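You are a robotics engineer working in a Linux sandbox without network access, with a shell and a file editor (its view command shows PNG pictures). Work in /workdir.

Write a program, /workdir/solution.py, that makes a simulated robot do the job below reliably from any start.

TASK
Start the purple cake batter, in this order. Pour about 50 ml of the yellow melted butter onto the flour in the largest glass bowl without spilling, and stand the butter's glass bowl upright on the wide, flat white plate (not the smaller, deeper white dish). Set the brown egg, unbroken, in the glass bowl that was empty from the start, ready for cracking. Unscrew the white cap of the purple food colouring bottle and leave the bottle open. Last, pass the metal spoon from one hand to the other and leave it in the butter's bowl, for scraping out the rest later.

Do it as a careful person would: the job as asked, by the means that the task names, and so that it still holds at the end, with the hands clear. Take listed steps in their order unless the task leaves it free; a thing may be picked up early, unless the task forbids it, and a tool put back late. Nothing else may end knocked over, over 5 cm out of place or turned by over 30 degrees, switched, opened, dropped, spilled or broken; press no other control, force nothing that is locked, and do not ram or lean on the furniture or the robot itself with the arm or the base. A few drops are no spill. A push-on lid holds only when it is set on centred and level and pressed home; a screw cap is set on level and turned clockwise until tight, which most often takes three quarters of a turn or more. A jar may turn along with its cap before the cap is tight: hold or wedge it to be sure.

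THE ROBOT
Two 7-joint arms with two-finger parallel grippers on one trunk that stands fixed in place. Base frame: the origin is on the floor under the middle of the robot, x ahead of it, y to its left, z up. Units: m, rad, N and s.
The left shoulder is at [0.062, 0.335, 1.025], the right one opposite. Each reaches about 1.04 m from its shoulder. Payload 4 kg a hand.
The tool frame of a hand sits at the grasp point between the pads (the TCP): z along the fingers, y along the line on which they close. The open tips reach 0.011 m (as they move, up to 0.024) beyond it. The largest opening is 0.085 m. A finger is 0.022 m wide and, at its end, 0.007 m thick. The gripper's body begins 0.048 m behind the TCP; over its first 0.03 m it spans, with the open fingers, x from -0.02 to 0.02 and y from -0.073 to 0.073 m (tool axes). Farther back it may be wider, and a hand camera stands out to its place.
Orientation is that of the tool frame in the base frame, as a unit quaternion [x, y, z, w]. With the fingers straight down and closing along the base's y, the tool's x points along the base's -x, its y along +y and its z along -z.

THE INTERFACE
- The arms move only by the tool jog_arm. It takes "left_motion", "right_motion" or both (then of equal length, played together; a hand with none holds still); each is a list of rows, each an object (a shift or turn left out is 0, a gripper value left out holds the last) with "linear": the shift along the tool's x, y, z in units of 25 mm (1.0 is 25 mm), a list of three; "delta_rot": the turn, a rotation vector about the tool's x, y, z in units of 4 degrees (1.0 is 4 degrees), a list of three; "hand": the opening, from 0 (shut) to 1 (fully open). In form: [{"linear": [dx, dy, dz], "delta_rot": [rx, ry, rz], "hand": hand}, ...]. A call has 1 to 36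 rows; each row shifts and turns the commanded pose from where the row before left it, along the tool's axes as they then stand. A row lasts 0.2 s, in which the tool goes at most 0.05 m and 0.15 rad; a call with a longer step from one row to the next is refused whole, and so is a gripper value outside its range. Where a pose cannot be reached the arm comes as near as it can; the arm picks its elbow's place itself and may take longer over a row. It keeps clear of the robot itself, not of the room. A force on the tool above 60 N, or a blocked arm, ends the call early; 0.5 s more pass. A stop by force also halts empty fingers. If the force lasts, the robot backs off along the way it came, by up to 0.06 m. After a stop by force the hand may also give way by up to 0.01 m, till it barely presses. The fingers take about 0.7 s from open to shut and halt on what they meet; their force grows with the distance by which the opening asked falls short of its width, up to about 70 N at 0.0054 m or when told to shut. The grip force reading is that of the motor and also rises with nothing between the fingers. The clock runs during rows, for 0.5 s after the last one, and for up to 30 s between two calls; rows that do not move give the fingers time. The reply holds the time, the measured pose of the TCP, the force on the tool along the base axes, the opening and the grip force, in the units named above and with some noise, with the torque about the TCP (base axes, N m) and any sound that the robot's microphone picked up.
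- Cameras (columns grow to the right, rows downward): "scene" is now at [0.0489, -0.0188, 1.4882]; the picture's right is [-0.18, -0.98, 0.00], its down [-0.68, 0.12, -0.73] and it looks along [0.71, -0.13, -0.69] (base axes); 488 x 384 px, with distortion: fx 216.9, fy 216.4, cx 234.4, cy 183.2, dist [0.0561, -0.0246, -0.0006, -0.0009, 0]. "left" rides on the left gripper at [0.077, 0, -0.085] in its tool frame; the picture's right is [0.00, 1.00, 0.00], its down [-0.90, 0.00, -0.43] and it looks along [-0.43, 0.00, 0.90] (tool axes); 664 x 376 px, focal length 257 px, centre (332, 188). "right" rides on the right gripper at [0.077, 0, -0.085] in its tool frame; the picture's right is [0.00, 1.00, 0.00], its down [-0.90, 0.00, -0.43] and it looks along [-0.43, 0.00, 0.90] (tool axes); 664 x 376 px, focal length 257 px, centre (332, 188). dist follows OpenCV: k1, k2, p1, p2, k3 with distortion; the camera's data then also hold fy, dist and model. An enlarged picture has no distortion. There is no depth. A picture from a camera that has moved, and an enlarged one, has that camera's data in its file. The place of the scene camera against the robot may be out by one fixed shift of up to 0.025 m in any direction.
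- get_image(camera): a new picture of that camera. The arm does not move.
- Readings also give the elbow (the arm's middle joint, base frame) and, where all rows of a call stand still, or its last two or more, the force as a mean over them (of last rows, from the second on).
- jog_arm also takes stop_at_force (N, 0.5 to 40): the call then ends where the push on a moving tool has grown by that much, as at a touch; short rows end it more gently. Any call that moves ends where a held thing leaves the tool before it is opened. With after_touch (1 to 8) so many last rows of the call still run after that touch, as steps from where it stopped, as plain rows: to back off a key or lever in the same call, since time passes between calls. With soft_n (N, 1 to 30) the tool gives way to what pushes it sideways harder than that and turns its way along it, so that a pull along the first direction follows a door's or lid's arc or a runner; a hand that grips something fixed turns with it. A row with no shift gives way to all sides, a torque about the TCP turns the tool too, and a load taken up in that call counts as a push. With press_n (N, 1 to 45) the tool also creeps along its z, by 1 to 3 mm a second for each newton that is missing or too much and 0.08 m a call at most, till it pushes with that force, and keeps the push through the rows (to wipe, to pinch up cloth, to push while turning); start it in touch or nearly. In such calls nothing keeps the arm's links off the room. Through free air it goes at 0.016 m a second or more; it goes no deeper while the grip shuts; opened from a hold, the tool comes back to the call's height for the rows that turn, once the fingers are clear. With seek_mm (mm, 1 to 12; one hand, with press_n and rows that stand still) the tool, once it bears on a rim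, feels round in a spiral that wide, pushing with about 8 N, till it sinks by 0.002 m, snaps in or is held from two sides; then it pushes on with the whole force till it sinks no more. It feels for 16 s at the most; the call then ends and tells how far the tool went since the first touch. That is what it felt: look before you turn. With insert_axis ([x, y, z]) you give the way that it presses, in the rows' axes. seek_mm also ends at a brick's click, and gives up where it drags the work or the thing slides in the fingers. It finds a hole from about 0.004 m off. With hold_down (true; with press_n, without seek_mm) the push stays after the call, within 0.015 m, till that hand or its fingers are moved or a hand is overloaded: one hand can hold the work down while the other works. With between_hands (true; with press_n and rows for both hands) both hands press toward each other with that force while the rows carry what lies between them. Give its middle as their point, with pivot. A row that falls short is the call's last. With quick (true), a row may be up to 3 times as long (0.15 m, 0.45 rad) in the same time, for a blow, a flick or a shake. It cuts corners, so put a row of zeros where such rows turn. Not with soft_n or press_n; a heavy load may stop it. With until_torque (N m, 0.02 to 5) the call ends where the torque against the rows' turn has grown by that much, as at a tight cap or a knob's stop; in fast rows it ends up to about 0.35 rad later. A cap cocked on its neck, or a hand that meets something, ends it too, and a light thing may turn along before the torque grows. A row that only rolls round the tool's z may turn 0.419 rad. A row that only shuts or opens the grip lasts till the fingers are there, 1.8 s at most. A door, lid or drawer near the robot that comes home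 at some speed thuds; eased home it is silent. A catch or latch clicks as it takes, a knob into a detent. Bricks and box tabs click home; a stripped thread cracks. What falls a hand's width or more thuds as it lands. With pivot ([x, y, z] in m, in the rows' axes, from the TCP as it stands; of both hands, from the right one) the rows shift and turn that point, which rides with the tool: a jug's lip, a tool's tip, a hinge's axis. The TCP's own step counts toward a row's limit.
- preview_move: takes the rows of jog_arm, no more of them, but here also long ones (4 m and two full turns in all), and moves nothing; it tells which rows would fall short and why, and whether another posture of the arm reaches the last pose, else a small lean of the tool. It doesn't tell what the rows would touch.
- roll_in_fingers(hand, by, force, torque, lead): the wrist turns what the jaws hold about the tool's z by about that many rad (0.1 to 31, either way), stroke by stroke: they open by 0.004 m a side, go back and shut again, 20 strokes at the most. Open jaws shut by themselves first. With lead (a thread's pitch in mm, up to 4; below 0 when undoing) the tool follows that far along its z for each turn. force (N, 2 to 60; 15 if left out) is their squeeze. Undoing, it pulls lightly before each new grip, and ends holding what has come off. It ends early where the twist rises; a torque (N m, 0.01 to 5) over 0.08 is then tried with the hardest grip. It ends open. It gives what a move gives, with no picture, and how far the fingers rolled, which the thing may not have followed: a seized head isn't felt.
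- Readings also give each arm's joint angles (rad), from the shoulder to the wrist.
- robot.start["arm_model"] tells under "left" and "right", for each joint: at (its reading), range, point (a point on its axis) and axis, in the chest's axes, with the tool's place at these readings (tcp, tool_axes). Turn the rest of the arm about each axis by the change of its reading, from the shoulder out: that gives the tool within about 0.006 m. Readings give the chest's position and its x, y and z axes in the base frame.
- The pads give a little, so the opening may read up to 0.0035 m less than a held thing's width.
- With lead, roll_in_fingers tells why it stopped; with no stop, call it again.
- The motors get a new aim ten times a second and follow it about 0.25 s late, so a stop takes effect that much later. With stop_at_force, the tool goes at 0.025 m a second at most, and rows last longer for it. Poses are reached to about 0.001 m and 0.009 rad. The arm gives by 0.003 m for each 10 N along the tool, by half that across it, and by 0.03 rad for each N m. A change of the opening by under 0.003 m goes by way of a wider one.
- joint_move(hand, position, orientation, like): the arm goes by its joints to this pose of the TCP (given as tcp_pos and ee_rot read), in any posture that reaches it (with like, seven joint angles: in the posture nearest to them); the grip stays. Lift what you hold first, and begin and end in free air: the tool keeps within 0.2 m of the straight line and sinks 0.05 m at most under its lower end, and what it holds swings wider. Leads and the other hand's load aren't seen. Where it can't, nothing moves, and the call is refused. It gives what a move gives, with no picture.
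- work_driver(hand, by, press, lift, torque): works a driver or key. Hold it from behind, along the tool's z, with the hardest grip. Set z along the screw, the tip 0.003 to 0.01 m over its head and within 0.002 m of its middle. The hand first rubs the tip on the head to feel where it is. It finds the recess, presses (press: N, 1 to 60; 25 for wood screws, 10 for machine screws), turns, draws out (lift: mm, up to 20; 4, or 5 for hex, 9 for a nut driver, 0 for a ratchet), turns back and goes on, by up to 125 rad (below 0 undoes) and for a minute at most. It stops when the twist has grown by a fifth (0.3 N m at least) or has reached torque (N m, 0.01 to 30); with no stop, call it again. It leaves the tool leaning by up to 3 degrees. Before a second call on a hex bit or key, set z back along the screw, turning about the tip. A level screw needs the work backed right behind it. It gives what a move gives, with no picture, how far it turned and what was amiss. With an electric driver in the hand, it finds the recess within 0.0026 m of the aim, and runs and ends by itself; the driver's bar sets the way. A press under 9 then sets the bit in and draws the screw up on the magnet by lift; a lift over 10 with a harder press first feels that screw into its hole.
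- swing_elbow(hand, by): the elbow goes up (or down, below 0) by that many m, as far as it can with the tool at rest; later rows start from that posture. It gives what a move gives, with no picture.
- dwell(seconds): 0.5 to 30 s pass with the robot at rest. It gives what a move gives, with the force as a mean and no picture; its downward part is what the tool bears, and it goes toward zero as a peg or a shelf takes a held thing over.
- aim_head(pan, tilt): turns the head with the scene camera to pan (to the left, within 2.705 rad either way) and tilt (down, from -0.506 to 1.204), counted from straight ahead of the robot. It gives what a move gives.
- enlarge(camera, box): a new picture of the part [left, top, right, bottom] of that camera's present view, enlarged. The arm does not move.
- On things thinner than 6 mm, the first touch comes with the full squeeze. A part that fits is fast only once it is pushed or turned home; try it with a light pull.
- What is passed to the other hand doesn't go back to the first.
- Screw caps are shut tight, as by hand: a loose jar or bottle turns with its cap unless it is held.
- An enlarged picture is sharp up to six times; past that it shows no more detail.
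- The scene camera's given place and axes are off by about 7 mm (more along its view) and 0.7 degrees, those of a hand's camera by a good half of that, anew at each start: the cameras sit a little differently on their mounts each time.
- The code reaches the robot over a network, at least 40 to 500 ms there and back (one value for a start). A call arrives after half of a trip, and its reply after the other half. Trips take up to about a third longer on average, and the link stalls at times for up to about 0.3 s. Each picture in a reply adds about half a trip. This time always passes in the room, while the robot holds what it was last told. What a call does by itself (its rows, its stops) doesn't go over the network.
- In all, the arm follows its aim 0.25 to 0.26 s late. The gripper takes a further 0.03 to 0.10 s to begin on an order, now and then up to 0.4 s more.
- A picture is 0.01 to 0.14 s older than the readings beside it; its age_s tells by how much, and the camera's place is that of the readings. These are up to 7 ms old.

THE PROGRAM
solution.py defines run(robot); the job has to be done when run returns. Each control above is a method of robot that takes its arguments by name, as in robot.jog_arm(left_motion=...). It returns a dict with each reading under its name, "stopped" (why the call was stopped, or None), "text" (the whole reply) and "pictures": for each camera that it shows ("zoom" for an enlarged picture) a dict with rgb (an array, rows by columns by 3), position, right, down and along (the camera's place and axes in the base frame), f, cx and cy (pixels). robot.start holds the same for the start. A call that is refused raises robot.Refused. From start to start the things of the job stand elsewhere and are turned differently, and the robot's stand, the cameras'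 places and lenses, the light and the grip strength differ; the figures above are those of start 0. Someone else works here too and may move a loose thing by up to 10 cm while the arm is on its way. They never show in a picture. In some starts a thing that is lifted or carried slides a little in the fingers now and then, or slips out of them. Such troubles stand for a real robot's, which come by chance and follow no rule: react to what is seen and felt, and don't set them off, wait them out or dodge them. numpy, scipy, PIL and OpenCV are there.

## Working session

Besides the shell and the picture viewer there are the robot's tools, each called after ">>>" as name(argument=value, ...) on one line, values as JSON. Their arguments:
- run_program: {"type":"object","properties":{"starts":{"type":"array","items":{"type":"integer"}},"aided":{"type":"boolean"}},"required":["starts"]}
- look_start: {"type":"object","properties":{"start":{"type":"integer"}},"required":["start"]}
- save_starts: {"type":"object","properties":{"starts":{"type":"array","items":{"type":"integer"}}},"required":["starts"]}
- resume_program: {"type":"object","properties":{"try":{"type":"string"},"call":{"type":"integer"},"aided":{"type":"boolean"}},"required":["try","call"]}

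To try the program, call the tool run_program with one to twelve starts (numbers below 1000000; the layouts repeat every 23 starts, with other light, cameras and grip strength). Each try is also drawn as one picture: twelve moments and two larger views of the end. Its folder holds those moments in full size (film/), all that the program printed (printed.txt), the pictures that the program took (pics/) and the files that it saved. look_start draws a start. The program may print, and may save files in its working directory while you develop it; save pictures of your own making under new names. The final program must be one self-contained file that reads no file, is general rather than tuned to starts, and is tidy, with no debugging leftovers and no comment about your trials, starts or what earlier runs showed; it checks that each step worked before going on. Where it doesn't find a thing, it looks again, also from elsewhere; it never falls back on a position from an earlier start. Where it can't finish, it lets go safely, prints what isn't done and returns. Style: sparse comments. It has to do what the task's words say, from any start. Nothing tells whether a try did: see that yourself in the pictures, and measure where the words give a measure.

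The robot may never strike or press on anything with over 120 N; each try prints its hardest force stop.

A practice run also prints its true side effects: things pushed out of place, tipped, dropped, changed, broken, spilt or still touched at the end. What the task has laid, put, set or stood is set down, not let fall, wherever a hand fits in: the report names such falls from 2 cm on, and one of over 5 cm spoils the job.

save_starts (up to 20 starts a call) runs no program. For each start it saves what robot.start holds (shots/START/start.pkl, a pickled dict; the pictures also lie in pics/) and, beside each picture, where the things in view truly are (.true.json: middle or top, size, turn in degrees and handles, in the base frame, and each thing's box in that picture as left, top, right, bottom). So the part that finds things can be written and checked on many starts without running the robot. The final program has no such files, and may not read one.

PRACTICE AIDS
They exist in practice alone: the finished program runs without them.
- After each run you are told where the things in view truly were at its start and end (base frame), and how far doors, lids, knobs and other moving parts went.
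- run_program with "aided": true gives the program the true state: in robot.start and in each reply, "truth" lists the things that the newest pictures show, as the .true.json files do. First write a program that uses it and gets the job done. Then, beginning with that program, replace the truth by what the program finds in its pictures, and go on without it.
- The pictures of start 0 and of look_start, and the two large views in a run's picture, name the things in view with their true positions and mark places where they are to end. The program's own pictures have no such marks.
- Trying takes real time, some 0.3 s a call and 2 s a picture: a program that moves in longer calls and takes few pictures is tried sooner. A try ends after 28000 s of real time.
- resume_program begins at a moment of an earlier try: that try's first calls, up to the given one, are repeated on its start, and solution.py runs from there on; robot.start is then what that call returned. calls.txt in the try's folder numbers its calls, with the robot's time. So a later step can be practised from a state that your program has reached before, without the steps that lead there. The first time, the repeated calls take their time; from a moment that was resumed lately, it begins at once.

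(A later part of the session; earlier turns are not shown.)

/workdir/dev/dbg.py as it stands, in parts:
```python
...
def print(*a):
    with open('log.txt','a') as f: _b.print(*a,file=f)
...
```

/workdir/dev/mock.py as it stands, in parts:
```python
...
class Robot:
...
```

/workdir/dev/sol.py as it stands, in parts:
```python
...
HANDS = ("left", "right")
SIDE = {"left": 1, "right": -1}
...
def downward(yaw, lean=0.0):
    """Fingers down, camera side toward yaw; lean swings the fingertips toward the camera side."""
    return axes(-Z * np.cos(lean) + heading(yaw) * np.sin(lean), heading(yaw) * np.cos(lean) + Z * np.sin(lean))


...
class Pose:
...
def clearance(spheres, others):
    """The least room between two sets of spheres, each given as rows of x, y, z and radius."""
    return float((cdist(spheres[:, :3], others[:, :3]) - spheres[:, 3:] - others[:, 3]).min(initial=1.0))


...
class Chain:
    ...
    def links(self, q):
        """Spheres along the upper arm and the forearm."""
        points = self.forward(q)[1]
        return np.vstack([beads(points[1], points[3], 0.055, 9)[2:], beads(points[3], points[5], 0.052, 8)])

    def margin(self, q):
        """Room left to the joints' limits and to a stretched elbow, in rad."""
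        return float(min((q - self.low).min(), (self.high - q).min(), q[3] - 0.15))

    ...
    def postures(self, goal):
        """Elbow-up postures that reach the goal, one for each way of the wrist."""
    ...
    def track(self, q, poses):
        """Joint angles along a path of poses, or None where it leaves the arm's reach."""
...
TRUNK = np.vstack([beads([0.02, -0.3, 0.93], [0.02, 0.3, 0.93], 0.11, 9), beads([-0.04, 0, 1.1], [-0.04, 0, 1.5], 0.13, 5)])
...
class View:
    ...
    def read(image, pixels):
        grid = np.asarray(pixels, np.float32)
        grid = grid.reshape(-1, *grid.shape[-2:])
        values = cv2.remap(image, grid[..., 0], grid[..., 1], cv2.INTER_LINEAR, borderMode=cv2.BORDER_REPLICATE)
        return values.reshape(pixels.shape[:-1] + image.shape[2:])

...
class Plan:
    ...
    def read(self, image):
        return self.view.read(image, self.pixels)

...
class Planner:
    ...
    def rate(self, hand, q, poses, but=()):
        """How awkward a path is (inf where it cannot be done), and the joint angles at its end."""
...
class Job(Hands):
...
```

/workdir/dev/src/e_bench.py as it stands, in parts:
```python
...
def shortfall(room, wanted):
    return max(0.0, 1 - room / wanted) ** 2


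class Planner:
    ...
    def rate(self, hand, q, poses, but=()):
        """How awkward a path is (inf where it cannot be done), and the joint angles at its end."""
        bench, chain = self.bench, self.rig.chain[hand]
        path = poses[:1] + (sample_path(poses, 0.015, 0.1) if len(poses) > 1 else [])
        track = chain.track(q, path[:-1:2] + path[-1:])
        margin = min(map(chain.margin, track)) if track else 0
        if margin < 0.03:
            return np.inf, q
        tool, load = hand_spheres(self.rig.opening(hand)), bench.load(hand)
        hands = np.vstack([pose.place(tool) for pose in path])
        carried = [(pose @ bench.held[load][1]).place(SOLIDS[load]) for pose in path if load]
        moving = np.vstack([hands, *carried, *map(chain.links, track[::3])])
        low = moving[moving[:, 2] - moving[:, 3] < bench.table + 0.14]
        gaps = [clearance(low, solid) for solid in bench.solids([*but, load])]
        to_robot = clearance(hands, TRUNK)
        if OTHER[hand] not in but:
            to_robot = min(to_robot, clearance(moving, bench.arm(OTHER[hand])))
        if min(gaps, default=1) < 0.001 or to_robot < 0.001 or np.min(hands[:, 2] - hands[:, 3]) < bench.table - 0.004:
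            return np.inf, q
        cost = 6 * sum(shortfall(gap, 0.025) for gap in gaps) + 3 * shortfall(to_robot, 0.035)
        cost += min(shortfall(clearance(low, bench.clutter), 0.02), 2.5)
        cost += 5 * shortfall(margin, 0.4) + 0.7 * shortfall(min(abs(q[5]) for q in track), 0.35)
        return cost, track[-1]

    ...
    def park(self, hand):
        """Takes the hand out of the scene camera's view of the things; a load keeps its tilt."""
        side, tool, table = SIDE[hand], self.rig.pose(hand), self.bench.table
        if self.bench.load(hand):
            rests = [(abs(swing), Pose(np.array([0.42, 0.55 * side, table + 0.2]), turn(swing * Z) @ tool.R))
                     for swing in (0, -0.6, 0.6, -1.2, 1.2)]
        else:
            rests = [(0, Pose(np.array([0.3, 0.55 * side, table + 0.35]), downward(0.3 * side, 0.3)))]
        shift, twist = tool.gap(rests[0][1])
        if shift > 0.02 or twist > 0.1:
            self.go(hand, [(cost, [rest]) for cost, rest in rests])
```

View /workdir/dev/m.png

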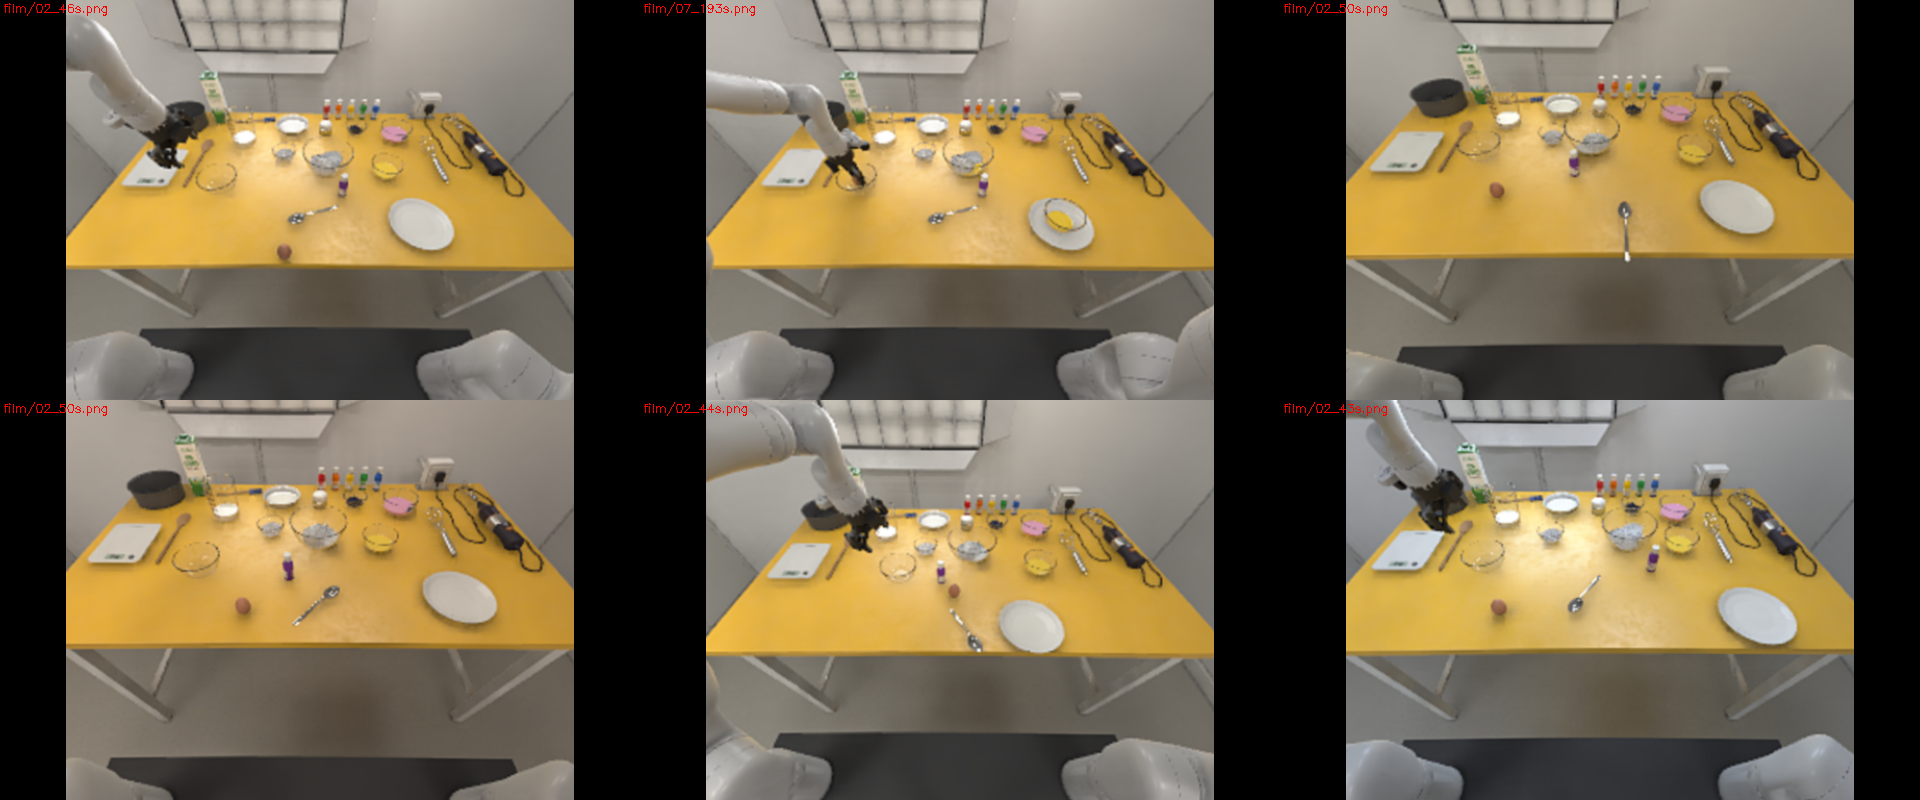

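```bash
cd /workdir/dev; cat mock.py; ls ../shots | tr '\n' ' '; cat e8.py; cat e0.py; cat build.py; cat sumup.sh
```

```text
# kinematic stand-in: checks the job's logic and the planner, with true poses instead of pictures
import sys,time,json,pickle,builtins
import sol
from sol import *
from replay import N
np.set_printoptions(precision=3,suppress=True,linewidth=200)
def layout(i):
    d={}
    for c in ['scene','left','right']:
        for t in json.load(open(f'/workdir/shots/{i}/pics/000_{c}.true.json'))['things']: d[t['name']]=t
    at={n:upright(d[N[n]]['centre'],0.85) for n in ('butter','empty','mixing','plate','bottle')}
    at['egg']=egg_pose(d['egg']['centre'][:2],0.85); at['spoon']=upright(d['spoon']['centre'],0.85,deg(d['spoon']['yaw']))
    return at
class Robot:
    class Refused(Exception): pass
    def __init__(s,i):
        s.start=pickle.load(open(f'/workdir/shots/{i}/start.pkl','rb')); s.st={k:v for k,v in s.start.items() if k!='pictures'}
        r=Rig(s); s.chain=r.chain; s.q={h:r.joints(h) for h in HANDS}; s.P={h:r.pose(h) for h in HANDS}; s.t=0; s.swings=0; s.pics=0
    def reply(s,stopped=None):
        for h in HANDS:
            s.st[h+'_tcp_pos']=s.P[h].p; s.st[h+'_ee_rot']=Rotation.from_matrix(s.P[h].R).as_quat(); s.st[h+'_joint angles']=s.q[h]
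        s.st['stopped']=stopped; s.st['time_s']=s.t; return dict(s.st)
    def jog_arm(s,stop_at_force=None,**m):
        (k,rows),=m.items(); h=k.split('_')[0]; assert 1<=len(rows)<=36
        s.t+=0.7
        for r in rows:
            s.t+=0.2
            if 'hand' in r:
                w=r['hand']*0.085; s.t+=0.6; holds=w==0 or abs(w-0.0395)<1e-6
                s.st[h+'_opening']=({0:s.width}.get(w,0.0415) if holds else w); s.st[h+'_grip_force']=30 if holds else 0; continue
            d=Pose(np.array(r['linear'])*0.025,turn(np.array(r['delta_rot'])*deg(4))); assert norm(d.p)<=0.05 and norm(turn_of(d.R))<=0.15
            q=s.chain[h].solve(s.P[h]@d,s.q[h])
            if q is None: return s.reply()
            s.q[h]=q; s.P[h]=s.P[h]@d
        return s.reply('touch' if stop_at_force in (2.5,) else None)
    def joint_move(s,hand,position,orientation,like):
        g=Pose(np.array(position),Rotation.from_quat(orientation).as_matrix()); qs=s.chain[hand].postures(g)
        if not qs: raise s.Refused('no way')
        s.q[hand]=min(qs,key=lambda q:norm(q-like)); s.P[hand]=g; s.t+=8; s.swings+=1; return s.reply()
    def dwell(s,seconds): s.t+=seconds; return s.reply()
    def aim_head(s,**k): return s.reply()
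def trial(i,seed=None,verbose=False):
    log=[]
    sol.print=lambda *a: (log.append(' '.join(map(str,a))), verbose and builtins.print(*a))
    robot=Robot(i); at=layout(i); job=Job(robot); b=job.bench; rig=job.rig
    if seed is not None:
        rng=np.random.default_rng(seed)
        for n in rng.permutation(list(at)):
            for _ in range(50):
                p=at[n].shifted(rng.uniform(0,0.1 if n not in('mixing',) else 0.07)*heading(rng.uniform(0,6.3)))
                if n=='spoon': p=p.turned(rng.uniform(0,6.3)*Z)
                if p.p[0]>(0.4 if n=='plate' else 0.34) and all(clearance(p.place(SOLIDS[n]),o.place(SOLIDS[m]))>0.025 for m,o in at.items() if m!=n): at[n]=p;break
    def survey():
        for h in HANDS: job.planner.park(h)
        for h in HANDS:
            for d,roll in ((0.3,0),(0.15,1.3),(0.19,-1.3)): job.aim(h,at_height(at['empty' if h=='left' else 'butter'].p,0.91),d,roll)
            job.planner.park(h)
        b.at=dict(at); b.clutter,b.edge=pickle.load(open('/workdir/dev/clutter1.pkl','rb')); b.edge=np.array([[0.3,-0.8],[1.1,-0.8],[1.1,0.8],[0.3,0.8]])
    job.survey=survey
    def locate(name,*c):
        robot.pics+=1; robot.width={'butter':0.0047,'bottle':0.032,'spoon':0.006}.get(name,0.02); return True
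    b.locate=locate; b.view=lambda *a,**k:None
    ml=[80,80,32]; b.shown_by["butter"]=None; sol.gauge_butter=lambda v,bowl: ml.pop(0) if len(ml)>1 else ml[0]
    sol.whiteness=lambda *a:0; sol.match_spoon=lambda *a:True
    feel=rig.feel
    def feel2(hand,goal,force,speed=0.01):
        if force==2 and speed<0.02: feel(hand,goal.shifted(0.03*Z),force,speed); return True
        if force==5: robot.width=0.0235
        return feel(hand,goal,force,speed)
    rig.feel=feel2
    t=time.time(); job.do()
    plans=[l.split() for l in log if l.startswith('PLAN')]
    builtins.print(i,seed,f'sim {robot.t:.0f} cpu {time.time()-t:.0f} swings {robot.swings} looks {robot.pics}',' '.join(p[1][0]+p[4]+('S' if p[5]=='swing' else '') for p in plans[10:]),[l for l in log if l.startswith(('Try','Not','The'))],flush=True)
if __name__=='__main__':
    for a in sys.argv[1:]:
        v=a.endswith('v'); a=a.rstrip('v').split(':'); trial(int(a[0]),int(a[1]) if len(a)>1 else None,v)
0 1 10 11 2 3 4 5 6 7 8 9 # recovery drill: lets things go once, as a slip would
_dropped=set()
def _drop(job,hand,name):
    if name in _dropped: return
    _dropped.add(name); rig=job.rig; w=rig.asked[hand]
    print('DRILL drop',name)
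    rig.grip(hand,min(0.085,rig.opening(hand)+(0.08 if name=='spoon' else 0.015))); rig.wait(1); rig.grip(hand,w)
_lift=Hands.lift
def _lift2(self,hand,name,height):
    _lift(self,hand,name,height)
    if name=='egg' and name not in _dropped: self.rig.move(hand,self.rig.pose(hand).shifted(-0.018*Z)); _drop(self,hand,name)
Hands.lift=_lift2
_lay=Job.lay_cap
def _lay2(self,hand):
    if 'cap' not in _dropped:
        self.rig.move(hand,self.rig.pose(hand).shifted(np.array([0.0,0.0,0.0])),speed=0.05)
        _drop(self,hand,'cap')
    _lay(self,hand)
Job.lay_cap=_lay2
_leave=Job.leave_spoon
def _leave2(self):
    _drop(self,self.taker,'spoon'); _leave(self)
Job.leave_spoon=_leave2
import sys,glob
parts=sorted(glob.glob('/workdir/dev/src/*.py'))
exp=sys.argv[1] if len(sys.argv)>1 else None
full=''.join(open(p).read() for p in parts)
open('/workdir/dev/sol.py','w').write(full)
if exp: s=full+'\n\n'+open('/workdir/dev/dbg.py').read()+'\n\n'+open(exp).read()
else: s=''.join(l for l in full.splitlines(True) if not l.rstrip().endswith('# DEBUG'))
open('/workdir/solution.py','w').write(s)
compile(s,'solution.py','exec')
print('built',len(s.splitlines()),'lines')
for d in "$@"; do echo "${d#runs/}: $(grep -E '^(FIRST|BUTTER)' $d/log.txt | awk '{printf "%.0f ",$2}') | $(grep -E '^TOUCH' $d/log.txt | awk '{printf "%.1f ",$3*1000}') | egg $(grep -E 'grip\].* left .*open=0.04[0-3].* gf=[0-9.]+' $d/log.txt | sed -E 's/.*gf=([0-9.]+).*/\1/' | awk '$1>1{printf "%s ",$1}')| $(grep -E '^(Trying|Not done|All done|The |   text)' $d/log.txt | cut -c1-110| tr '\n' ';') | unseen: $(grep -E 'note .* False' $d/log.txt | awk '{printf "%s/%s ",$4,$5}') | big: $(grep -E '^TAKE' $d/log.txt | awk '$5>0.006{printf "%s@%s:%s ",$2,$3,$5}') $(grep -E '^PUT' $d/log.txt | awk '$3>0.01{printf "put %s:%.3f ",$2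,$3}')"; done
```

```bash
cd /workdir/dev; cp -r src src_v3; python3 - <<'E'
s=open('mock.py').read()
s=s.replace("s.q[h]=q; s.P[h]=s.P[h]@d\n","s.q[h]=q; s.P[h]=s.P[h]@d; s.near=min(s.near,(clearance(s.chain[h].links(q)[3:],TRUNK),h,round(s.t)))\n")
s=s.replace("s.t=0; s.swings=0;","s.t=0; s.near=(1,); s.swings=0;")
s=s.replace("looks {robot.pics}'","near {robot.near[0]:.3f} {robot.near[1:]}'")
s=s.replace("holds=w==0 or abs(w-0.0395)<1e-6","holds=w==0 or 0.0385<w<0.0399")
open('mock.py','w').write(s)
E
nproc; python3 build.py e0.py; for i in 0 1 2 3 4 5 6 7 8 9 10 11; do echo $i $i:1; done | OMP_NUM_THREADS=1 xargs -P 4 -L 1 python3 mock.py 2>&1 | cut -c1-230 | sort -n
```

```text
2
built 1839 lines
0 1 sim 251 cpu 10 swings 2 near 0.019 ('left', 233) r0.08 r0.66 r0.31 r0.0 r0.05 l0.0 l0.06 l0.5 r0.72 l-1.44 l4.32 l0.5 r0.4 l0.63 l0.69 r0.0 l0.0 r0.19 r0.5 []
0 None sim 251 cpu 11 swings 2 near 0.074 ('right', 137) r0.11 r0.63 r0.3 r0.0 r0.05 l0.0 l0.06 l0.5 r0.56 l-1.44 l4.32 l0.5 r0.4 l0.0 l0.69 r0.0 l0.0 r0.19 r0.5 []
1 1 sim 252 cpu 12 swings 2 near -0.067 ('right', 196) r0.0 r0.56 r0.31 r0.0 r0.05 l0.0 l0.06 l0.5 r1.6 l-2.46 l4.76 l0.5 r0.12 l0.63 l0.69 r0.0 l0.0 r0.19 r0.41 []
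1 None sim 255 cpu 14 swings 2 near -0.040 ('right', 199) r0.0 r0.59 r0.31 r0.0 r0.05 l0.0 l0.06 l0.5 r2.72 r0.0 l-2.45 l4.76 l0.5 r1.3 l0.0 l0.69 r0.0 l0.0 r0.19 r0.5 []
2 1 sim 195 cpu 10 swings 2 near 0.070 ('left', 139) r0.0 r0.45 r0.29 r0.0 r0.05 l0.0 l0.06 l0.5 l0.57 r-3.04 rinf rinf rinf rinf l1.25 rinf ['Trying to open the bottle: the right hand finds no way', 'Trying to open the bottle: th
2 None sim 262 cpu 9 swings 3 near 0.063 ('left', 204) r0.0 r0.43 r0.24 r0.0 r0.05 l0.0 l0.06 l0.5 l0.33 r-3.05 r8.27 r2.5S l0.05 l0.0 l1.04 r0.0 l0.0 r0.19 r0.5 []
3 1 sim 247 cpu 12 swings 0 near 0.085 ('right', 40) r0.0 r0.43 r0.3 r0.0 r0.05 l0.0 l0.06 l0.5 r0.61 l-3.05 l5.76 l0.5 r0.05 l0.0 l0.69 r0.01 l0.0 r0.19 r0.83 []
3 None sim 250 cpu 12 swings 0 near 0.090 ('right', 250) r0.0 r0.42 r0.25 r0.0 r0.05 l0.2 l0.3 l0.5 r0.55 l-3.03 l4.45 l0.5 r0.15 l0.0 l0.69 r0.0 l0.0 r0.19 r0.68 []
4 1 sim 255 cpu 17 swings 1 near -0.068 ('left', 201) r0.0 r0.45 r0.3 r0.0 r0.15 l0.0 l0.06 l0.5 l4.62 r-2.59 r4.86 r0.5 l0.16 l1.0 l3.11 r0.0 l2.41 r0.21 r0.45 []
4 None sim 245 cpu 13 swings 1 near -0.169 ('left', 188) r0.0 r0.11 r0.5 r0.13 r0.5 l0.0 l0.06 l0.5 l2.16 r-2.59 r4.78 r0.5 l0.3 l0.63 l0.69 r0.0 l0.0 r0.19 r0.06 []
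5 1 sim 258 cpu 16 swings 3 near 0.024 ('left', 203) r0.0 r0.46 r0.3 r0.0 r0.35 l0.0 l0.06 l0.41 l1.04 r-2.66 r11.39 r2.5S l0.67 l0.0 l0.69 r0.0 l0.0 r0.19 r0.5 []
5 None sim 276 cpu 12 swings 5 near 0.029 ('left', 221) r0.0 r0.49 r0.29 r0.27 r0.05 l0.0 l0.06 l0.5 l0.87 r-1.04 r6.4 r2.23 l0.05 l0.0 l1.04 r2.5S l2.5S r0.56 r2.5S []
6 1 sim 267 cpu 14 swings 4 near 0.055 ('right', 44) r0.0 r0.42 r0.27 r0.0 r1.35 l0.62 l0.06 l0.34 r0.82 l-1.41 l4.32 l0.5 r1.12 l3.35 l1.74 r2.5S l0.5 r1.74 r2.5S []
6 None sim 253 cpu 11 swings 3 near -0.021 ('left', 218) r0.0 r0.38 r0.24 r0.0 r0.5 l0.0 l0.06 l0.33 l1.84 r-1.71 r5.18 r2.5S l0.13 l1.42 l1.09 r0.0 l0.0 r0.51 r0.5 []
7 1 sim 246 cpu 12 swings 1 near 0.065 ('right', 134) r0.0 r0.52 r0.28 r0.0 r0.05 l0.16 l0.06 l0.5 r1.37 l-3.01 l6.44 l0.5 r0.2 l0.0 l0.69 r0.0 l0.0 r0.19 r0.5 []
7 None sim 255 cpu 13 swings 1 near -0.166 ('right', 136) r0.0 r0.47 r0.25 r0.0 r0.05 l0.0 l0.06 l0.5 r2.02 l-0.75 l4.67 l0.5 r0.1 l0.0 l0.69 r0.0 l0.0 r0.19 r0.5 []
8 1 sim 246 cpu 10 swings 0 near -0.010 ('right', 147) r0.0 r0.46 r0.28 r0.0 r0.27 l0.0 l0.06 l0.5 l1.35 r-2.59 r4.76 r0.51 l0.05 l0.0 l0.69 r0.0 l0.0 r0.19 r0.81 []
8 None sim 243 cpu 9 swings 0 near -0.042 ('right', 145) r0.0 r0.4 r0.25 r0.0 r0.33 l0.03 l0.06 l0.5 l1.49 r-2.56 r4.76 r0.5 l0.05 l0.0 l0.79 r0.0 l0.0 r0.19 r0.22 []
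9 1 sim 250 cpu 9 swings 0 near -0.163 ('right', 192) r0.0 r0.34 r0.31 r0.0 r0.05 l0.0 l0.3 l0.5 r1.61 l-1.74 l4.58 l0.5 r0.68 l0.0 l0.69 r0.0 l0.0 r0.24 r0.5 []
9 None sim 260 cpu 13 swings 0 near 0.012 ('left', 221) r0.0 r0.31 r0.29 r0.0 r0.05 l0.16 l0.15 l0.5 r2.15 r1.63 l-2.5 l4.86 l0.5 r1.29 r0.23 l0.0 l1.11 r0.0 l1.2 r0.33 r0.57 []
10 1 sim 263 cpu 10 swings 3 near -0.132 ('left', 138) r0.0 r0.47 r0.28 r0.0 r0.5 l0.0 l0.06 l0.5 l1.14 r-2.1 r4.49 r0.5 l0.69 l0.0 l0.69 r2.5S l0.0 r1.03 r2.5S []
10 None sim 249 cpu 11 swings 1 near -0.006 ('left', 193) r0.0 r0.44 r0.62 r0.0 r0.05 l0.0 l0.06 l0.5 l0.91 r-2.3 r5.4 r0.89 l0.4 l0.63 l0.69 r0.0 l0.05 r0.32 r0.3 []
11 1 sim 254 cpu 9 swings 1 near -0.166 ('left', 135) r0.0 r0.45 r0.28 r0.0 r0.05 l0.0 l0.06 l0.5 l1.17 l0.01 r-2.63 r4.49 r0.58 l0.11 l0.14 l0.02 l0.69 r0.0 l0.4 r0.19 r0.5 []
11 None sim 249 cpu 9 swings 1 near 0.033 ('right', 181) r0.0 r0.51 r0.27 r0.0 r0.05 l0.0 l0.06 l0.5 l0.56 r-2.76 r4.9 r0.5 l0.05 l0.0 l1.04 r0.0 l0.0 r0.19 r0.5 []
```

```bash
cd /workdir/dev; python3 - <<'E'
import re
def sub(f,a,b):
    s=open(f).read(); assert s.count(a)==1,(f,a,s.count(a)); open(f,'w').write(s.replace(a,b))
sub('src/e_bench.py',"rests = [(0, Pose(np.array([0.3, 0.55 * side, table + 0.35]), downward(0.3 * side, 0.3)))]","rests = [(0, Pose(np.array([0.34, 0.68 * side, table + 0.32]), downward(0.5 * side)))]")
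sub('src/e_bench.py',"""        moving = np.vstack([hands, *carried, *map(chain.links, track[::3])])
""","""        links = np.array([chain.links(q) for q in track[::-2]])
        moving = np.vstack([hands, *carried, *links])
""")
sub('src/e_bench.py',"""        cost += min(shortfall(clearance(low, bench.clutter), 0.02), 2.5)
""","""        cost += 3 * shortfall(clearance(np.vstack(links[:, 3:]), TRUNK), 0.035)
        cost += min(shortfall(clearance(low, bench.clutter), 0.02), 2.5)
""")
E
python3 build.py e0.py; for i in 0 1 2 3 4 5 6 7 8 9 10 11; do echo $i $i:1; done | OMP_NUM_THREADS=1 xargs -P 2 -L 1 python3 mock.py 2>&1 | cut -c1-230 | sort -n
```

```text
built 1841 lines
0 1 sim 258 cpu 5 swings 2 near 0.156 ('left', 209) r0.47 r0.68 r0.31 r0.0 r0.94 l0.4 l0.06 l0.82 r1.11 l-2.58 l4.32 l0.89 r1.08 l1.04 l0.69 r0.54 l0.98 r0.19 r1.63 []
0 None sim 257 cpu 5 swings 2 near 0.138 ('left', 208) r0.51 r0.65 r0.3 r0.0 r0.97 l0.4 l0.06 l0.82 r1.02 l-2.54 l4.32 l0.91 r1.08 l0.43 l0.69 r0.53 l0.8 r0.19 r1.63 []
1 1 sim 265 cpu 7 swings 4 near 0.044 ('right', 149) r0.4 r0.58 r0.31 r0.0 r0.98 l0.4 l0.06 l0.85 r3.2S l-1.75 l4.32 l1.25 r2.9S l1.02 l0.69 r0.42 l1.93 r0.19 r1.3 []
1 None sim 269 cpu 6 swings 4 near 0.071 ('right', 149) r0.4 r0.61 r0.31 r0.0 r0.95 l0.4 l0.06 l0.84 r3.2S r0.0 l-1.76 l4.32 l1.28 r2.9S l0.39 l0.69 r0.42 l0.82 r0.19 r1.3 []
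2 1 sim 256 cpu 6 swings 2 near 0.159 ('right', 97) r0.4 r0.48 r0.29 r0.0 r1.24 l0.4 l0.06 l1.05 l0.87 r-2.44 r4.54 r1.9 l1.02 l1.07 l0.69 r0.7 l1.92 r0.19 r1.94 []
2 None sim 261 cpu 5 swings 2 near 0.164 ('left', 102) r0.39 r0.46 r0.24 r0.0 r1.06 l0.4 l0.06 l1.0 l0.69 r-2.19 r4.33 r2.05 l0.89 l0.42 l1.04 r0.77 l0.78 r0.19 r2.06 []
3 1 sim 252 cpu 6 swings 1 near 0.158 ('right', 147) r0.59 r0.39 r0.3 r0.0 r2.65 l0.41 l0.06 l1.04 r2.5 l-2.09 l7.52 l0.85 r2.5 l0.4 l0.69 r0.97 l0.8 r0.19 r2.63 []
3 None sim 259 cpu 6 swings 2 near 0.169 ('left', 207) r0.55 r0.39 r0.25 r0.0 r2.49 l0.6 l0.3 l1.0 r2.51 l-2.03 l4.76 l0.82 r2.91S l0.4 l0.69 r0.42 l0.84 r0.19 r1.31 []
4 1 sim 265 cpu 8 swings 2 near 0.133 ('left', 98) r0.41 r0.45 r0.3 r0.0 r0.96 l0.4 l0.06 l0.91 l4.78 r-1.77 r4.26 r2.01 l0.98 l2.12 l0.83 r0.75 l2.89S r0.21 r2.16 []
4 None sim 259 cpu 5 swings 3 near 0.032 ('left', 145) r0.41 r0.12 r0.53 r0.15 r1.04 l0.4 l0.06 l0.91 l4.1S r-2.11 r4.78 r1.73 l2.89S l1.02 l0.69 r0.63 l1.26 r0.19 r1.91 []
5 1 sim 263 cpu 6 swings 4 near 0.159 ('left', 198) r0.4 r0.48 r0.3 r0.0 r1.25 l0.41 l0.06 l0.85 l2.65S r-2.47 r4.32 r2.1 l2.9S l0.4 l0.69 r0.8 l0.8 r0.19 r2.19 []
5 None sim 263 cpu 6 swings 3 near 0.144 ('left', 140) r0.4 r0.52 r0.29 r0.27 r0.93 l0.41 l0.06 l0.84 l1.88 r-2.13 r4.76 r1.61 l2.9S l0.4 l1.04 r0.56 l0.85 r0.19 r1.66 []
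6 1 sim 260 cpu 5 swings 2 near 0.140 ('left', 20) r0.42 r0.46 r0.27 r0.0 r0.99 l1.01 l0.06 l0.82 r0.99 l-2.49 l4.32 l1.08 r1.32 l3.14 l1.64 r0.64 l0.83 r0.19 r1.76 []
6 None sim 259 cpu 5 swings 3 near 0.140 ('left', 20) r0.41 r0.42 r0.24 r0.0 r0.99 l0.39 l0.06 l0.83 l1.18 r-2.54 r4.32 r2.07 l0.95 l1.85 l1.09 r0.77 l2.89S r0.19 r2.05 []
7 1 sim 251 cpu 6 swings 1 near 0.162 ('right', 144) r0.44 r0.5 r0.28 r0.0 r1.34 l0.56 l0.06 l0.99 r2.01 l-2.49 l4.66 l1.25 r1.74 l0.39 l0.69 r0.78 l0.78 r0.19 r2.0 []
7 None sim 252 cpu 6 swings 1 near 0.169 ('right', 143) r0.43 r0.46 r0.25 r0.0 r1.28 l0.4 l0.06 l0.92 r2.79 l-1.99 l4.77 l1.27 r1.49 l0.38 l0.69 r0.73 l0.79 r0.19 r1.9 []
8 1 sim 256 cpu 6 swings 2 near 0.160 ('left', 16) r0.44 r0.45 r0.28 r0.0 r1.2 l0.39 l0.06 l0.81 l1.99 r-1.86 r4.76 r2.89S l0.86 l0.38 l0.69 r0.43 l0.76 r0.21 r1.29 []
8 None sim 255 cpu 6 swings 2 near 0.160 ('left', 16) r0.43 r0.39 r0.25 r0.0 r1.09 l0.4 l0.06 l0.81 l1.87 r-1.86 r4.76 r2.89S l0.86 l0.39 l0.79 r0.41 l1.06 r0.19 r1.28 []
9 1 sim 266 cpu 7 swings 3 near 0.044 ('right', 149) r0.39 r0.39 r0.31 r0.0 r0.84 l0.4 l0.3 l0.95 r3.48S l-1.81 l4.58 l1.01 r2.9S l0.39 l0.69 r0.44 l0.77 r0.24 r1.3 []
9 None sim 265 cpu 7 swings 1 near 0.130 ('right', 152) r0.39 r0.37 r0.29 r0.0 r0.81 l0.56 l0.15 l0.86 r3.2 r3.33 l-1.99 l4.84 l1.31 r1.4 r1.09 l1.02 l0.76 r0.47 l2.03 r0.27 r1.52 []
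10 1 sim 258 cpu 7 swings 2 near 0.071 ('left', 144) r0.4 r0.48 r0.28 r0.0 r0.89 l0.4 l0.06 l0.86 l2.48 r-2.57 r4.32 r1.51 l1.63 l0.79 l0.69 r0.51 l1.74 r0.33 r1.32 []
10 None sim 255 cpu 6 swings 2 near 0.095 ('left', 143) r0.4 r0.44 r0.62 r0.0 r0.88 l0.4 l0.06 l0.88 l2.47 r-2.57 r4.32 r1.44 l1.59 l1.39 l0.69 r0.48 l1.13 r0.32 r1.35 []
11 1 sim 259 cpu 6 swings 1 near 0.094 ('left', 140) r0.48 r0.43 r0.28 r0.0 r1.52 l0.4 l0.06 l0.86 l3.05 l0.01 r-2.18 r4.33 r2.17 l0.11 l1.26 l0.55 l0.69 r0.86 l1.18 r0.19 r2.22 []
11 None sim 254 cpu 6 swings 1 near 0.150 ('left', 97) r0.48 r0.52 r0.28 r0.0 r1.23 l0.4 l0.06 l0.95 l0.91 r-2.46 r4.55 r2.11 l0.85 l0.4 l1.04 r0.82 l0.77 r0.19 r2.15 []
```

```bash
cd /workdir/dev; python3 - <<'E'
from mock import *
r=Robot(0); job=Job(r); ch=job.rig.chain
print(ch['left'].low,ch['left'].high)
for h in HANDS:
  for p,yaw,lean in (([0.34,0.68,1.17],0.5,0),([0.36,0.66,1.17],0.5,0.1),([0.38,0.68,1.17],0.5,0.2),([0.36,0.68,1.19],0.3,0.1)):
    P=Pose(np.array(p)*[1,SIDE[h],1],downward(yaw*SIDE[h],lean))
    for q in ch[h].postures(P): print(h,p,q,round(ch[h].margin(q),2),job.planner.rate(h,q,[P])[0])
E
```

```text
[-3.054 -2.199 -3.054  0.035 -3.054 -2.042 -3.054] [3.054 2.199 3.054 2.531 3.054 2.042 3.054]
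left [0.34, 0.68, 1.17] [-0.898  0.336  0.002  1.051 -0.001  1.754  0.4  ] 0.29 0.39134075926508866
left [0.36, 0.66, 1.17] [-0.859  0.254  0.003  1.171 -0.036  1.623  0.358] 0.42 0.0
left [0.38, 0.68, 1.17] [-0.88   0.251  0.002  1.19  -0.075  1.515  0.379] 0.53 0.0
left [0.36, 0.68, 1.19] [-0.902  0.312  0.002  1.027 -0.058  1.72   0.593] 0.32 0.19200278170966656
right [0.34, 0.68, 1.17] [-0.899  0.337 -0.     1.051  0.     1.754  0.399] 0.29 0.39414597999416146
right [0.36, 0.66, 1.17] [-0.861  0.254 -0.001  1.171 -0.035  1.623  0.357] 0.42 0.0
right [0.38, 0.68, 1.17] [-0.882  0.252 -0.001  1.189 -0.074  1.515  0.378] 0.53 0.0
right [0.36, 0.68, 1.19] [-0.904  0.312 -0.001  1.026 -0.057  1.721  0.592] 0.32 0.19376281322520159
```

```bash
cd /workdir/dev; python3 - <<'E'
def sub(f,a,b):
    s=open(f).read(); assert s.count(a)==1,(f,a,s.count(a)); open(f,'w').write(s.replace(a,b))
sub('src/e_bench.py',"np.array([0.34, 0.68 * side, table + 0.32]), downward(0.5 * side))","np.array([0.4, 0.68 * side, table + 0.3]), downward(0.3 * side, 0.22))")
E
python3 build.py e0.py; for i in 0 1 2 3 4 5 6 7 8 9 10 11; do echo $i $i:1 $i:2; done | OMP_NUM_THREADS=1 xargs -P 2 -L 1 python3 mock.py 2>&1 | cut -c1-230 | sort -n
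```

```text
built 1841 lines
0 1 sim 255 cpu 4 swings 2 near 0.154 ('left', 207) r0.08 r0.68 r0.31 r0.0 r0.05 l0.0 l0.06 l0.15 r0.66 l-2.38 l4.32 l0.12 r0.05 l0.63 l0.69 r0.0 l0.0 r0.19 r0.06 []
0 2 sim 257 cpu 4 swings 2 near 0.119 ('right', 71) r1.0 r0.94 r0.31 r0.0 r0.05 l0.0 l0.06 l0.11 r2.13 l-1.35 l4.32 l0.06 r0.05 l0.0 l0.69 r0.0 l0.0 r0.19 r0.18 []
0 None sim 254 cpu 4 swings 2 near 0.135 ('left', 205) r0.11 r0.65 r0.3 r0.0 r0.05 l0.0 l0.06 l0.15 r0.56 l-1.34 l4.32 l0.06 r0.05 l0.0 l0.69 r0.0 l0.0 r0.19 r0.09 []
1 1 sim 262 cpu 6 swings 4 near 0.044 ('right', 147) r0.0 r0.58 r0.31 r0.0 r0.05 l0.0 l0.06 l0.19 r3.2S l-2.32 l4.32 l0.5 r2.5S l0.63 l0.69 r0.0 l0.0 r0.19 r0.5 []
1 2 sim 265 cpu 5 swings 4 near 0.173 ('left', 215) r0.0 r0.82 r0.51 r0.07 r0.05 l0.0 l0.06 l0.09 r2.68S r0.0 l-2.8 l4.32 l0.5 r2.5S l0.0 l0.69 r0.0 l0.0 r0.19 r0.5 []
1 None sim 258 cpu 6 swings 2 near 0.084 ('right', 143) r0.0 r0.61 r0.31 r0.0 r0.05 l0.0 l0.06 l0.15 r1.7 r0.0 l-1.41 l4.76 l0.5 r0.05 l0.0 l0.69 r0.03 l0.0 r2.41 r1.11 []
2 1 sim 254 cpu 5 swings 2 near 0.160 ('right', 96) r0.0 r0.48 r0.29 r0.0 r0.05 l0.0 l0.06 l0.43 l0.46 r-3.05 r4.48 r0.5 l0.18 l0.63 l0.69 r0.0 l0.0 r0.19 r0.05 []
2 2 sim 268 cpu 6 swings 4 near 0.125 ('left', 233) r0.0 r0.55 r0.24 r0.0 r0.05 l0.0 l0.06 l0.28 l2.5S r-3.05 r6.09 r0.67 l2.35 l2.5S l1.04 r0.0 l0.0 r0.19 r0.05 []
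2 None sim 258 cpu 5 swings 2 near 0.163 ('left', 100) r0.0 r0.46 r0.24 r0.0 r0.05 l0.0 l0.06 l0.37 l0.28 r-2.28 r4.33 r0.5 l0.05 l0.0 l1.04 r0.0 l0.0 r0.19 r0.05 []
3 1 sim 252 cpu 5 swings 1 near 0.157 ('right', 146) r0.0 r0.4 r0.3 r0.0 r0.05 l0.0 l0.06 l0.42 r1.21 l-2.49 l7.52 l0.17 r0.05 l0.0 l0.69 r0.0 l0.0 r0.19 r0.05 []
3 2 sim 251 cpu 5 swings 1 near 0.163 ('left', 201) r0.0 r0.58 r0.29 r0.0 r0.05 l0.0 l0.06 l0.43 r1.43 l-2.37 l4.76 l0.19 r0.7 l0.63 l0.69 r0.0 l0.0 r0.24 r0.15 []
3 None sim 255 cpu 5 swings 1 near 0.166 ('right', 145) r0.0 r0.4 r0.25 r0.0 r0.05 l0.2 l0.3 l0.37 r1.22 l-2.86 l4.32 l0.09 r0.77 l0.0 l0.69 r0.0 l0.0 r0.19 r0.05 []
4 1 sim 263 cpu 5 swings 1 near 0.132 ('left', 97) r0.0 r0.46 r0.3 r0.0 r0.05 l0.0 l0.06 l0.09 l4.25 r-2.19 r4.26 r0.5 l0.06 l1.0 l1.04 r0.0 l0.11 r0.21 r0.05 []
4 2 sim 260 cpu 5 swings 3 near 0.036 ('left', 144) r0.0 r0.48 r0.31 r0.0 r0.05 l0.06 l0.06 l0.08 l4.25S r-2.59 r4.76 r0.5 l2.5S l0.0 l0.69 r0.0 l0.0 r0.19 r0.25 []
4 None sim 258 cpu 5 swings 3 near 0.032 ('left', 144) r0.0 r0.12 r0.53 r0.14 r0.17 l0.0 l0.06 l0.07 l4.1S r-2.57 r4.78 r0.5 l2.5S l0.63 l0.69 r0.0 l0.0 r0.19 r0.06 []
5 1 sim 255 cpu 4 swings 2 near 0.051 ('left', 196) r0.0 r0.48 r0.3 r0.0 r0.05 l0.0 l0.06 l0.05 l0.7 r-3.05 r4.32 r0.5 l0.76 l0.0 l0.69 r0.0 l0.0 r0.19 r0.05 []
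5 2 sim 258 cpu 5 swings 2 near 0.142 ('left', 20) r0.0 r0.75 r0.77 r0.3 r0.05 l0.0 l0.06 l0.05 l0.79 r-3.05 r4.42 r0.5 l0.05 l0.42 l1.04 r0.0 l0.0 r0.19 r0.19 []
5 None sim 258 cpu 4 swings 2 near 0.037 ('left', 222) r0.0 r0.52 r0.29 r0.27 r0.05 l0.0 l0.06 l0.05 l0.96 r-2.99 r4.32 r0.72 l0.05 l0.0 l1.04 r0.0 l0.0 r0.19 r0.5 []
6 1 sim 257 cpu 5 swings 2 near 0.141 ('left', 20) r0.0 r0.46 r0.27 r0.0 r0.07 l0.62 l0.06 l0.05 r0.5 l-1.81 l5.58 l0.2 r0.05 l2.81 l1.57 r0.0 l0.0 r0.19 r0.5 []
6 2 sim 258 cpu 5 swings 2 near 0.161 ('left', 206) r0.0 r0.39 r0.24 r0.0 r0.28 l0.16 l0.06 l0.05 r1.07 l-2.71 l4.32 l0.16 r0.05 l3.0 l1.17 r0.0 l0.2 r0.19 r0.42 []
6 None sim 252 cpu 4 swings 2 near 0.141 ('left', 20) r0.0 r0.42 r0.24 r0.0 r0.07 l0.0 l0.06 l0.05 l0.75 r-1.64 r4.32 r0.5 l0.05 l1.42 l1.09 r0.0 l0.0 r0.19 r0.16 []
7 1 sim 250 cpu 7 swings 1 near 0.162 ('right', 142) r0.0 r0.51 r0.28 r0.0 r0.05 l0.16 l0.06 l0.18 r1.36 l-2.85 l4.64 l0.35 r0.2 l0.0 l0.69 r0.0 l0.0 r0.19 r0.1 []
7 2 sim 251 cpu 4 swings 1 near 0.159 ('right', 142) r0.0 r0.42 r0.24 r0.0 r0.05 l0.0 l0.06 l0.16 r0.57 l-1.42 l4.32 l0.16 r0.05 l0.63 l0.69 r0.0 l0.0 r0.19 r0.07 []
7 None sim 251 cpu 4 swings 1 near 0.169 ('right', 142) r0.0 r0.46 r0.25 r0.0 r0.05 l0.0 l0.06 l0.13 r2.18 l-2.35 l4.77 l0.5 r0.05 l0.0 l0.69 r0.0 l0.0 r0.19 r0.23 []
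8 1 sim 249 cpu 5 swings 1 near 0.149 ('right', 245) r0.0 r0.45 r0.28 r0.0 r0.05 l0.0 l0.06 l0.05 l1.61 r-2.37 r4.76 r0.5 l0.09 l0.0 l0.69 r0.0 l0.0 r0.19 r0.05 []
8 2 sim 253 cpu 5 swings 2 near 0.138 ('left', 17) r0.0 r0.46 r0.27 r0.0 r0.05 l0.04 l0.06 l0.05 l1.3 r-2.38 r5.31 r2.5S l0.05 l5.02 l0.69 r0.0 l0.12 r0.19 r0.5 []
8 None sim 247 cpu 4 swings 1 near 0.147 ('right', 244) r0.0 r0.39 r0.25 r0.0 r0.05 l0.0 l0.06 l0.05 l1.49 r-2.35 r4.76 r0.5 l0.05 l0.0 l0.79 r0.0 l0.0 r0.19 r0.09 []
9 1 sim 256 cpu 5 swings 1 near 0.059 ('right', 144) r0.0 r0.38 r0.31 r0.0 r0.05 l0.0 l0.3 l0.26 r2.0 l-1.46 l5.02 l0.19 r0.05 l0.0 l0.69 r0.39 l0.0 r1.67 r1.01 []
9 2 sim 264 cpu 6 swings 1 near 0.114 ('right', 142) r0.0 r0.4 r0.29 r0.0 r0.05 l0.0 l0.16 l0.18 r2.48 r0.17 l-1.87 l5.43 l0.5 r0.09 r0.16 l0.0 l1.24 r0.0 l0.0 r1.79 r1.53 []
9 None sim 269 cpu 6 swings 1 near 0.085 ('right', 142) r0.0 r0.36 r0.29 r0.0 r0.05 l0.16 l0.15 l0.21 r2.87 r0.49 l-1.45 l5.55 l2.2 r0.55 r0.05 l0.0 l1.04 r0.3 l0.0 r1.06 r1.24 []
10 1 sim 256 cpu 4 swings 2 near 0.036 ('left', 233) r0.0 r0.48 r0.28 r0.0 r0.05 l0.0 l0.06 l0.11 l0.96 r-3.0 r4.32 r0.5 l0.05 l0.0 l0.69 r0.0 l0.0 r0.33 r0.05 []
10 2 sim 258 cpu 6 swings 3 near 0.073 ('left', 139) r0.45 r0.55 r0.31 r0.0 r0.05 l0.0 l0.06 l0.21 l0.8 r-3.05 r4.32 r0.5 l2.5S l0.63 l0.69 r0.0 l0.0 r0.32 r0.05 []
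10 None sim 252 cpu 5 swings 2 near 0.093 ('left', 214) r0.0 r0.44 r0.62 r0.0 r0.05 l0.0 l0.06 l0.22 l0.96 r-2.99 r4.32 r0.5 l0.05 l0.63 l0.69 r0.0 l0.0 r0.32 r0.15 []
11 1 sim 258 cpu 4 swings 1 near 0.094 ('left', 139) r0.0 r0.43 r0.28 r0.0 r0.05 l0.0 l0.06 l0.06 l1.52 l0.01 r-2.92 r4.33 r0.5 l0.11 l0.14 l0.0 l0.69 r0.0 l0.0 r0.19 r0.24 []
11 2 sim 256 cpu 4 swings 2 near 0.147 ('left', 135) r0.0 r0.36 r0.24 r0.0 r0.05 l0.0 l0.06 l0.05 l0.92 r-3.05 r4.32 r0.5 l2.5S l0.0 l0.69 r0.0 l0.0 r0.19 r0.05 []
11 None sim 252 cpu 4 swings 1 near 0.150 ('left', 96) r0.0 r0.52 r0.28 r0.0 r0.05 l0.0 l0.06 l0.13 l0.51 r-2.87 r4.55 r1.03 l0.05 l0.0 l1.04 r0.0 l0.0 r0.19 r0.05 []
```

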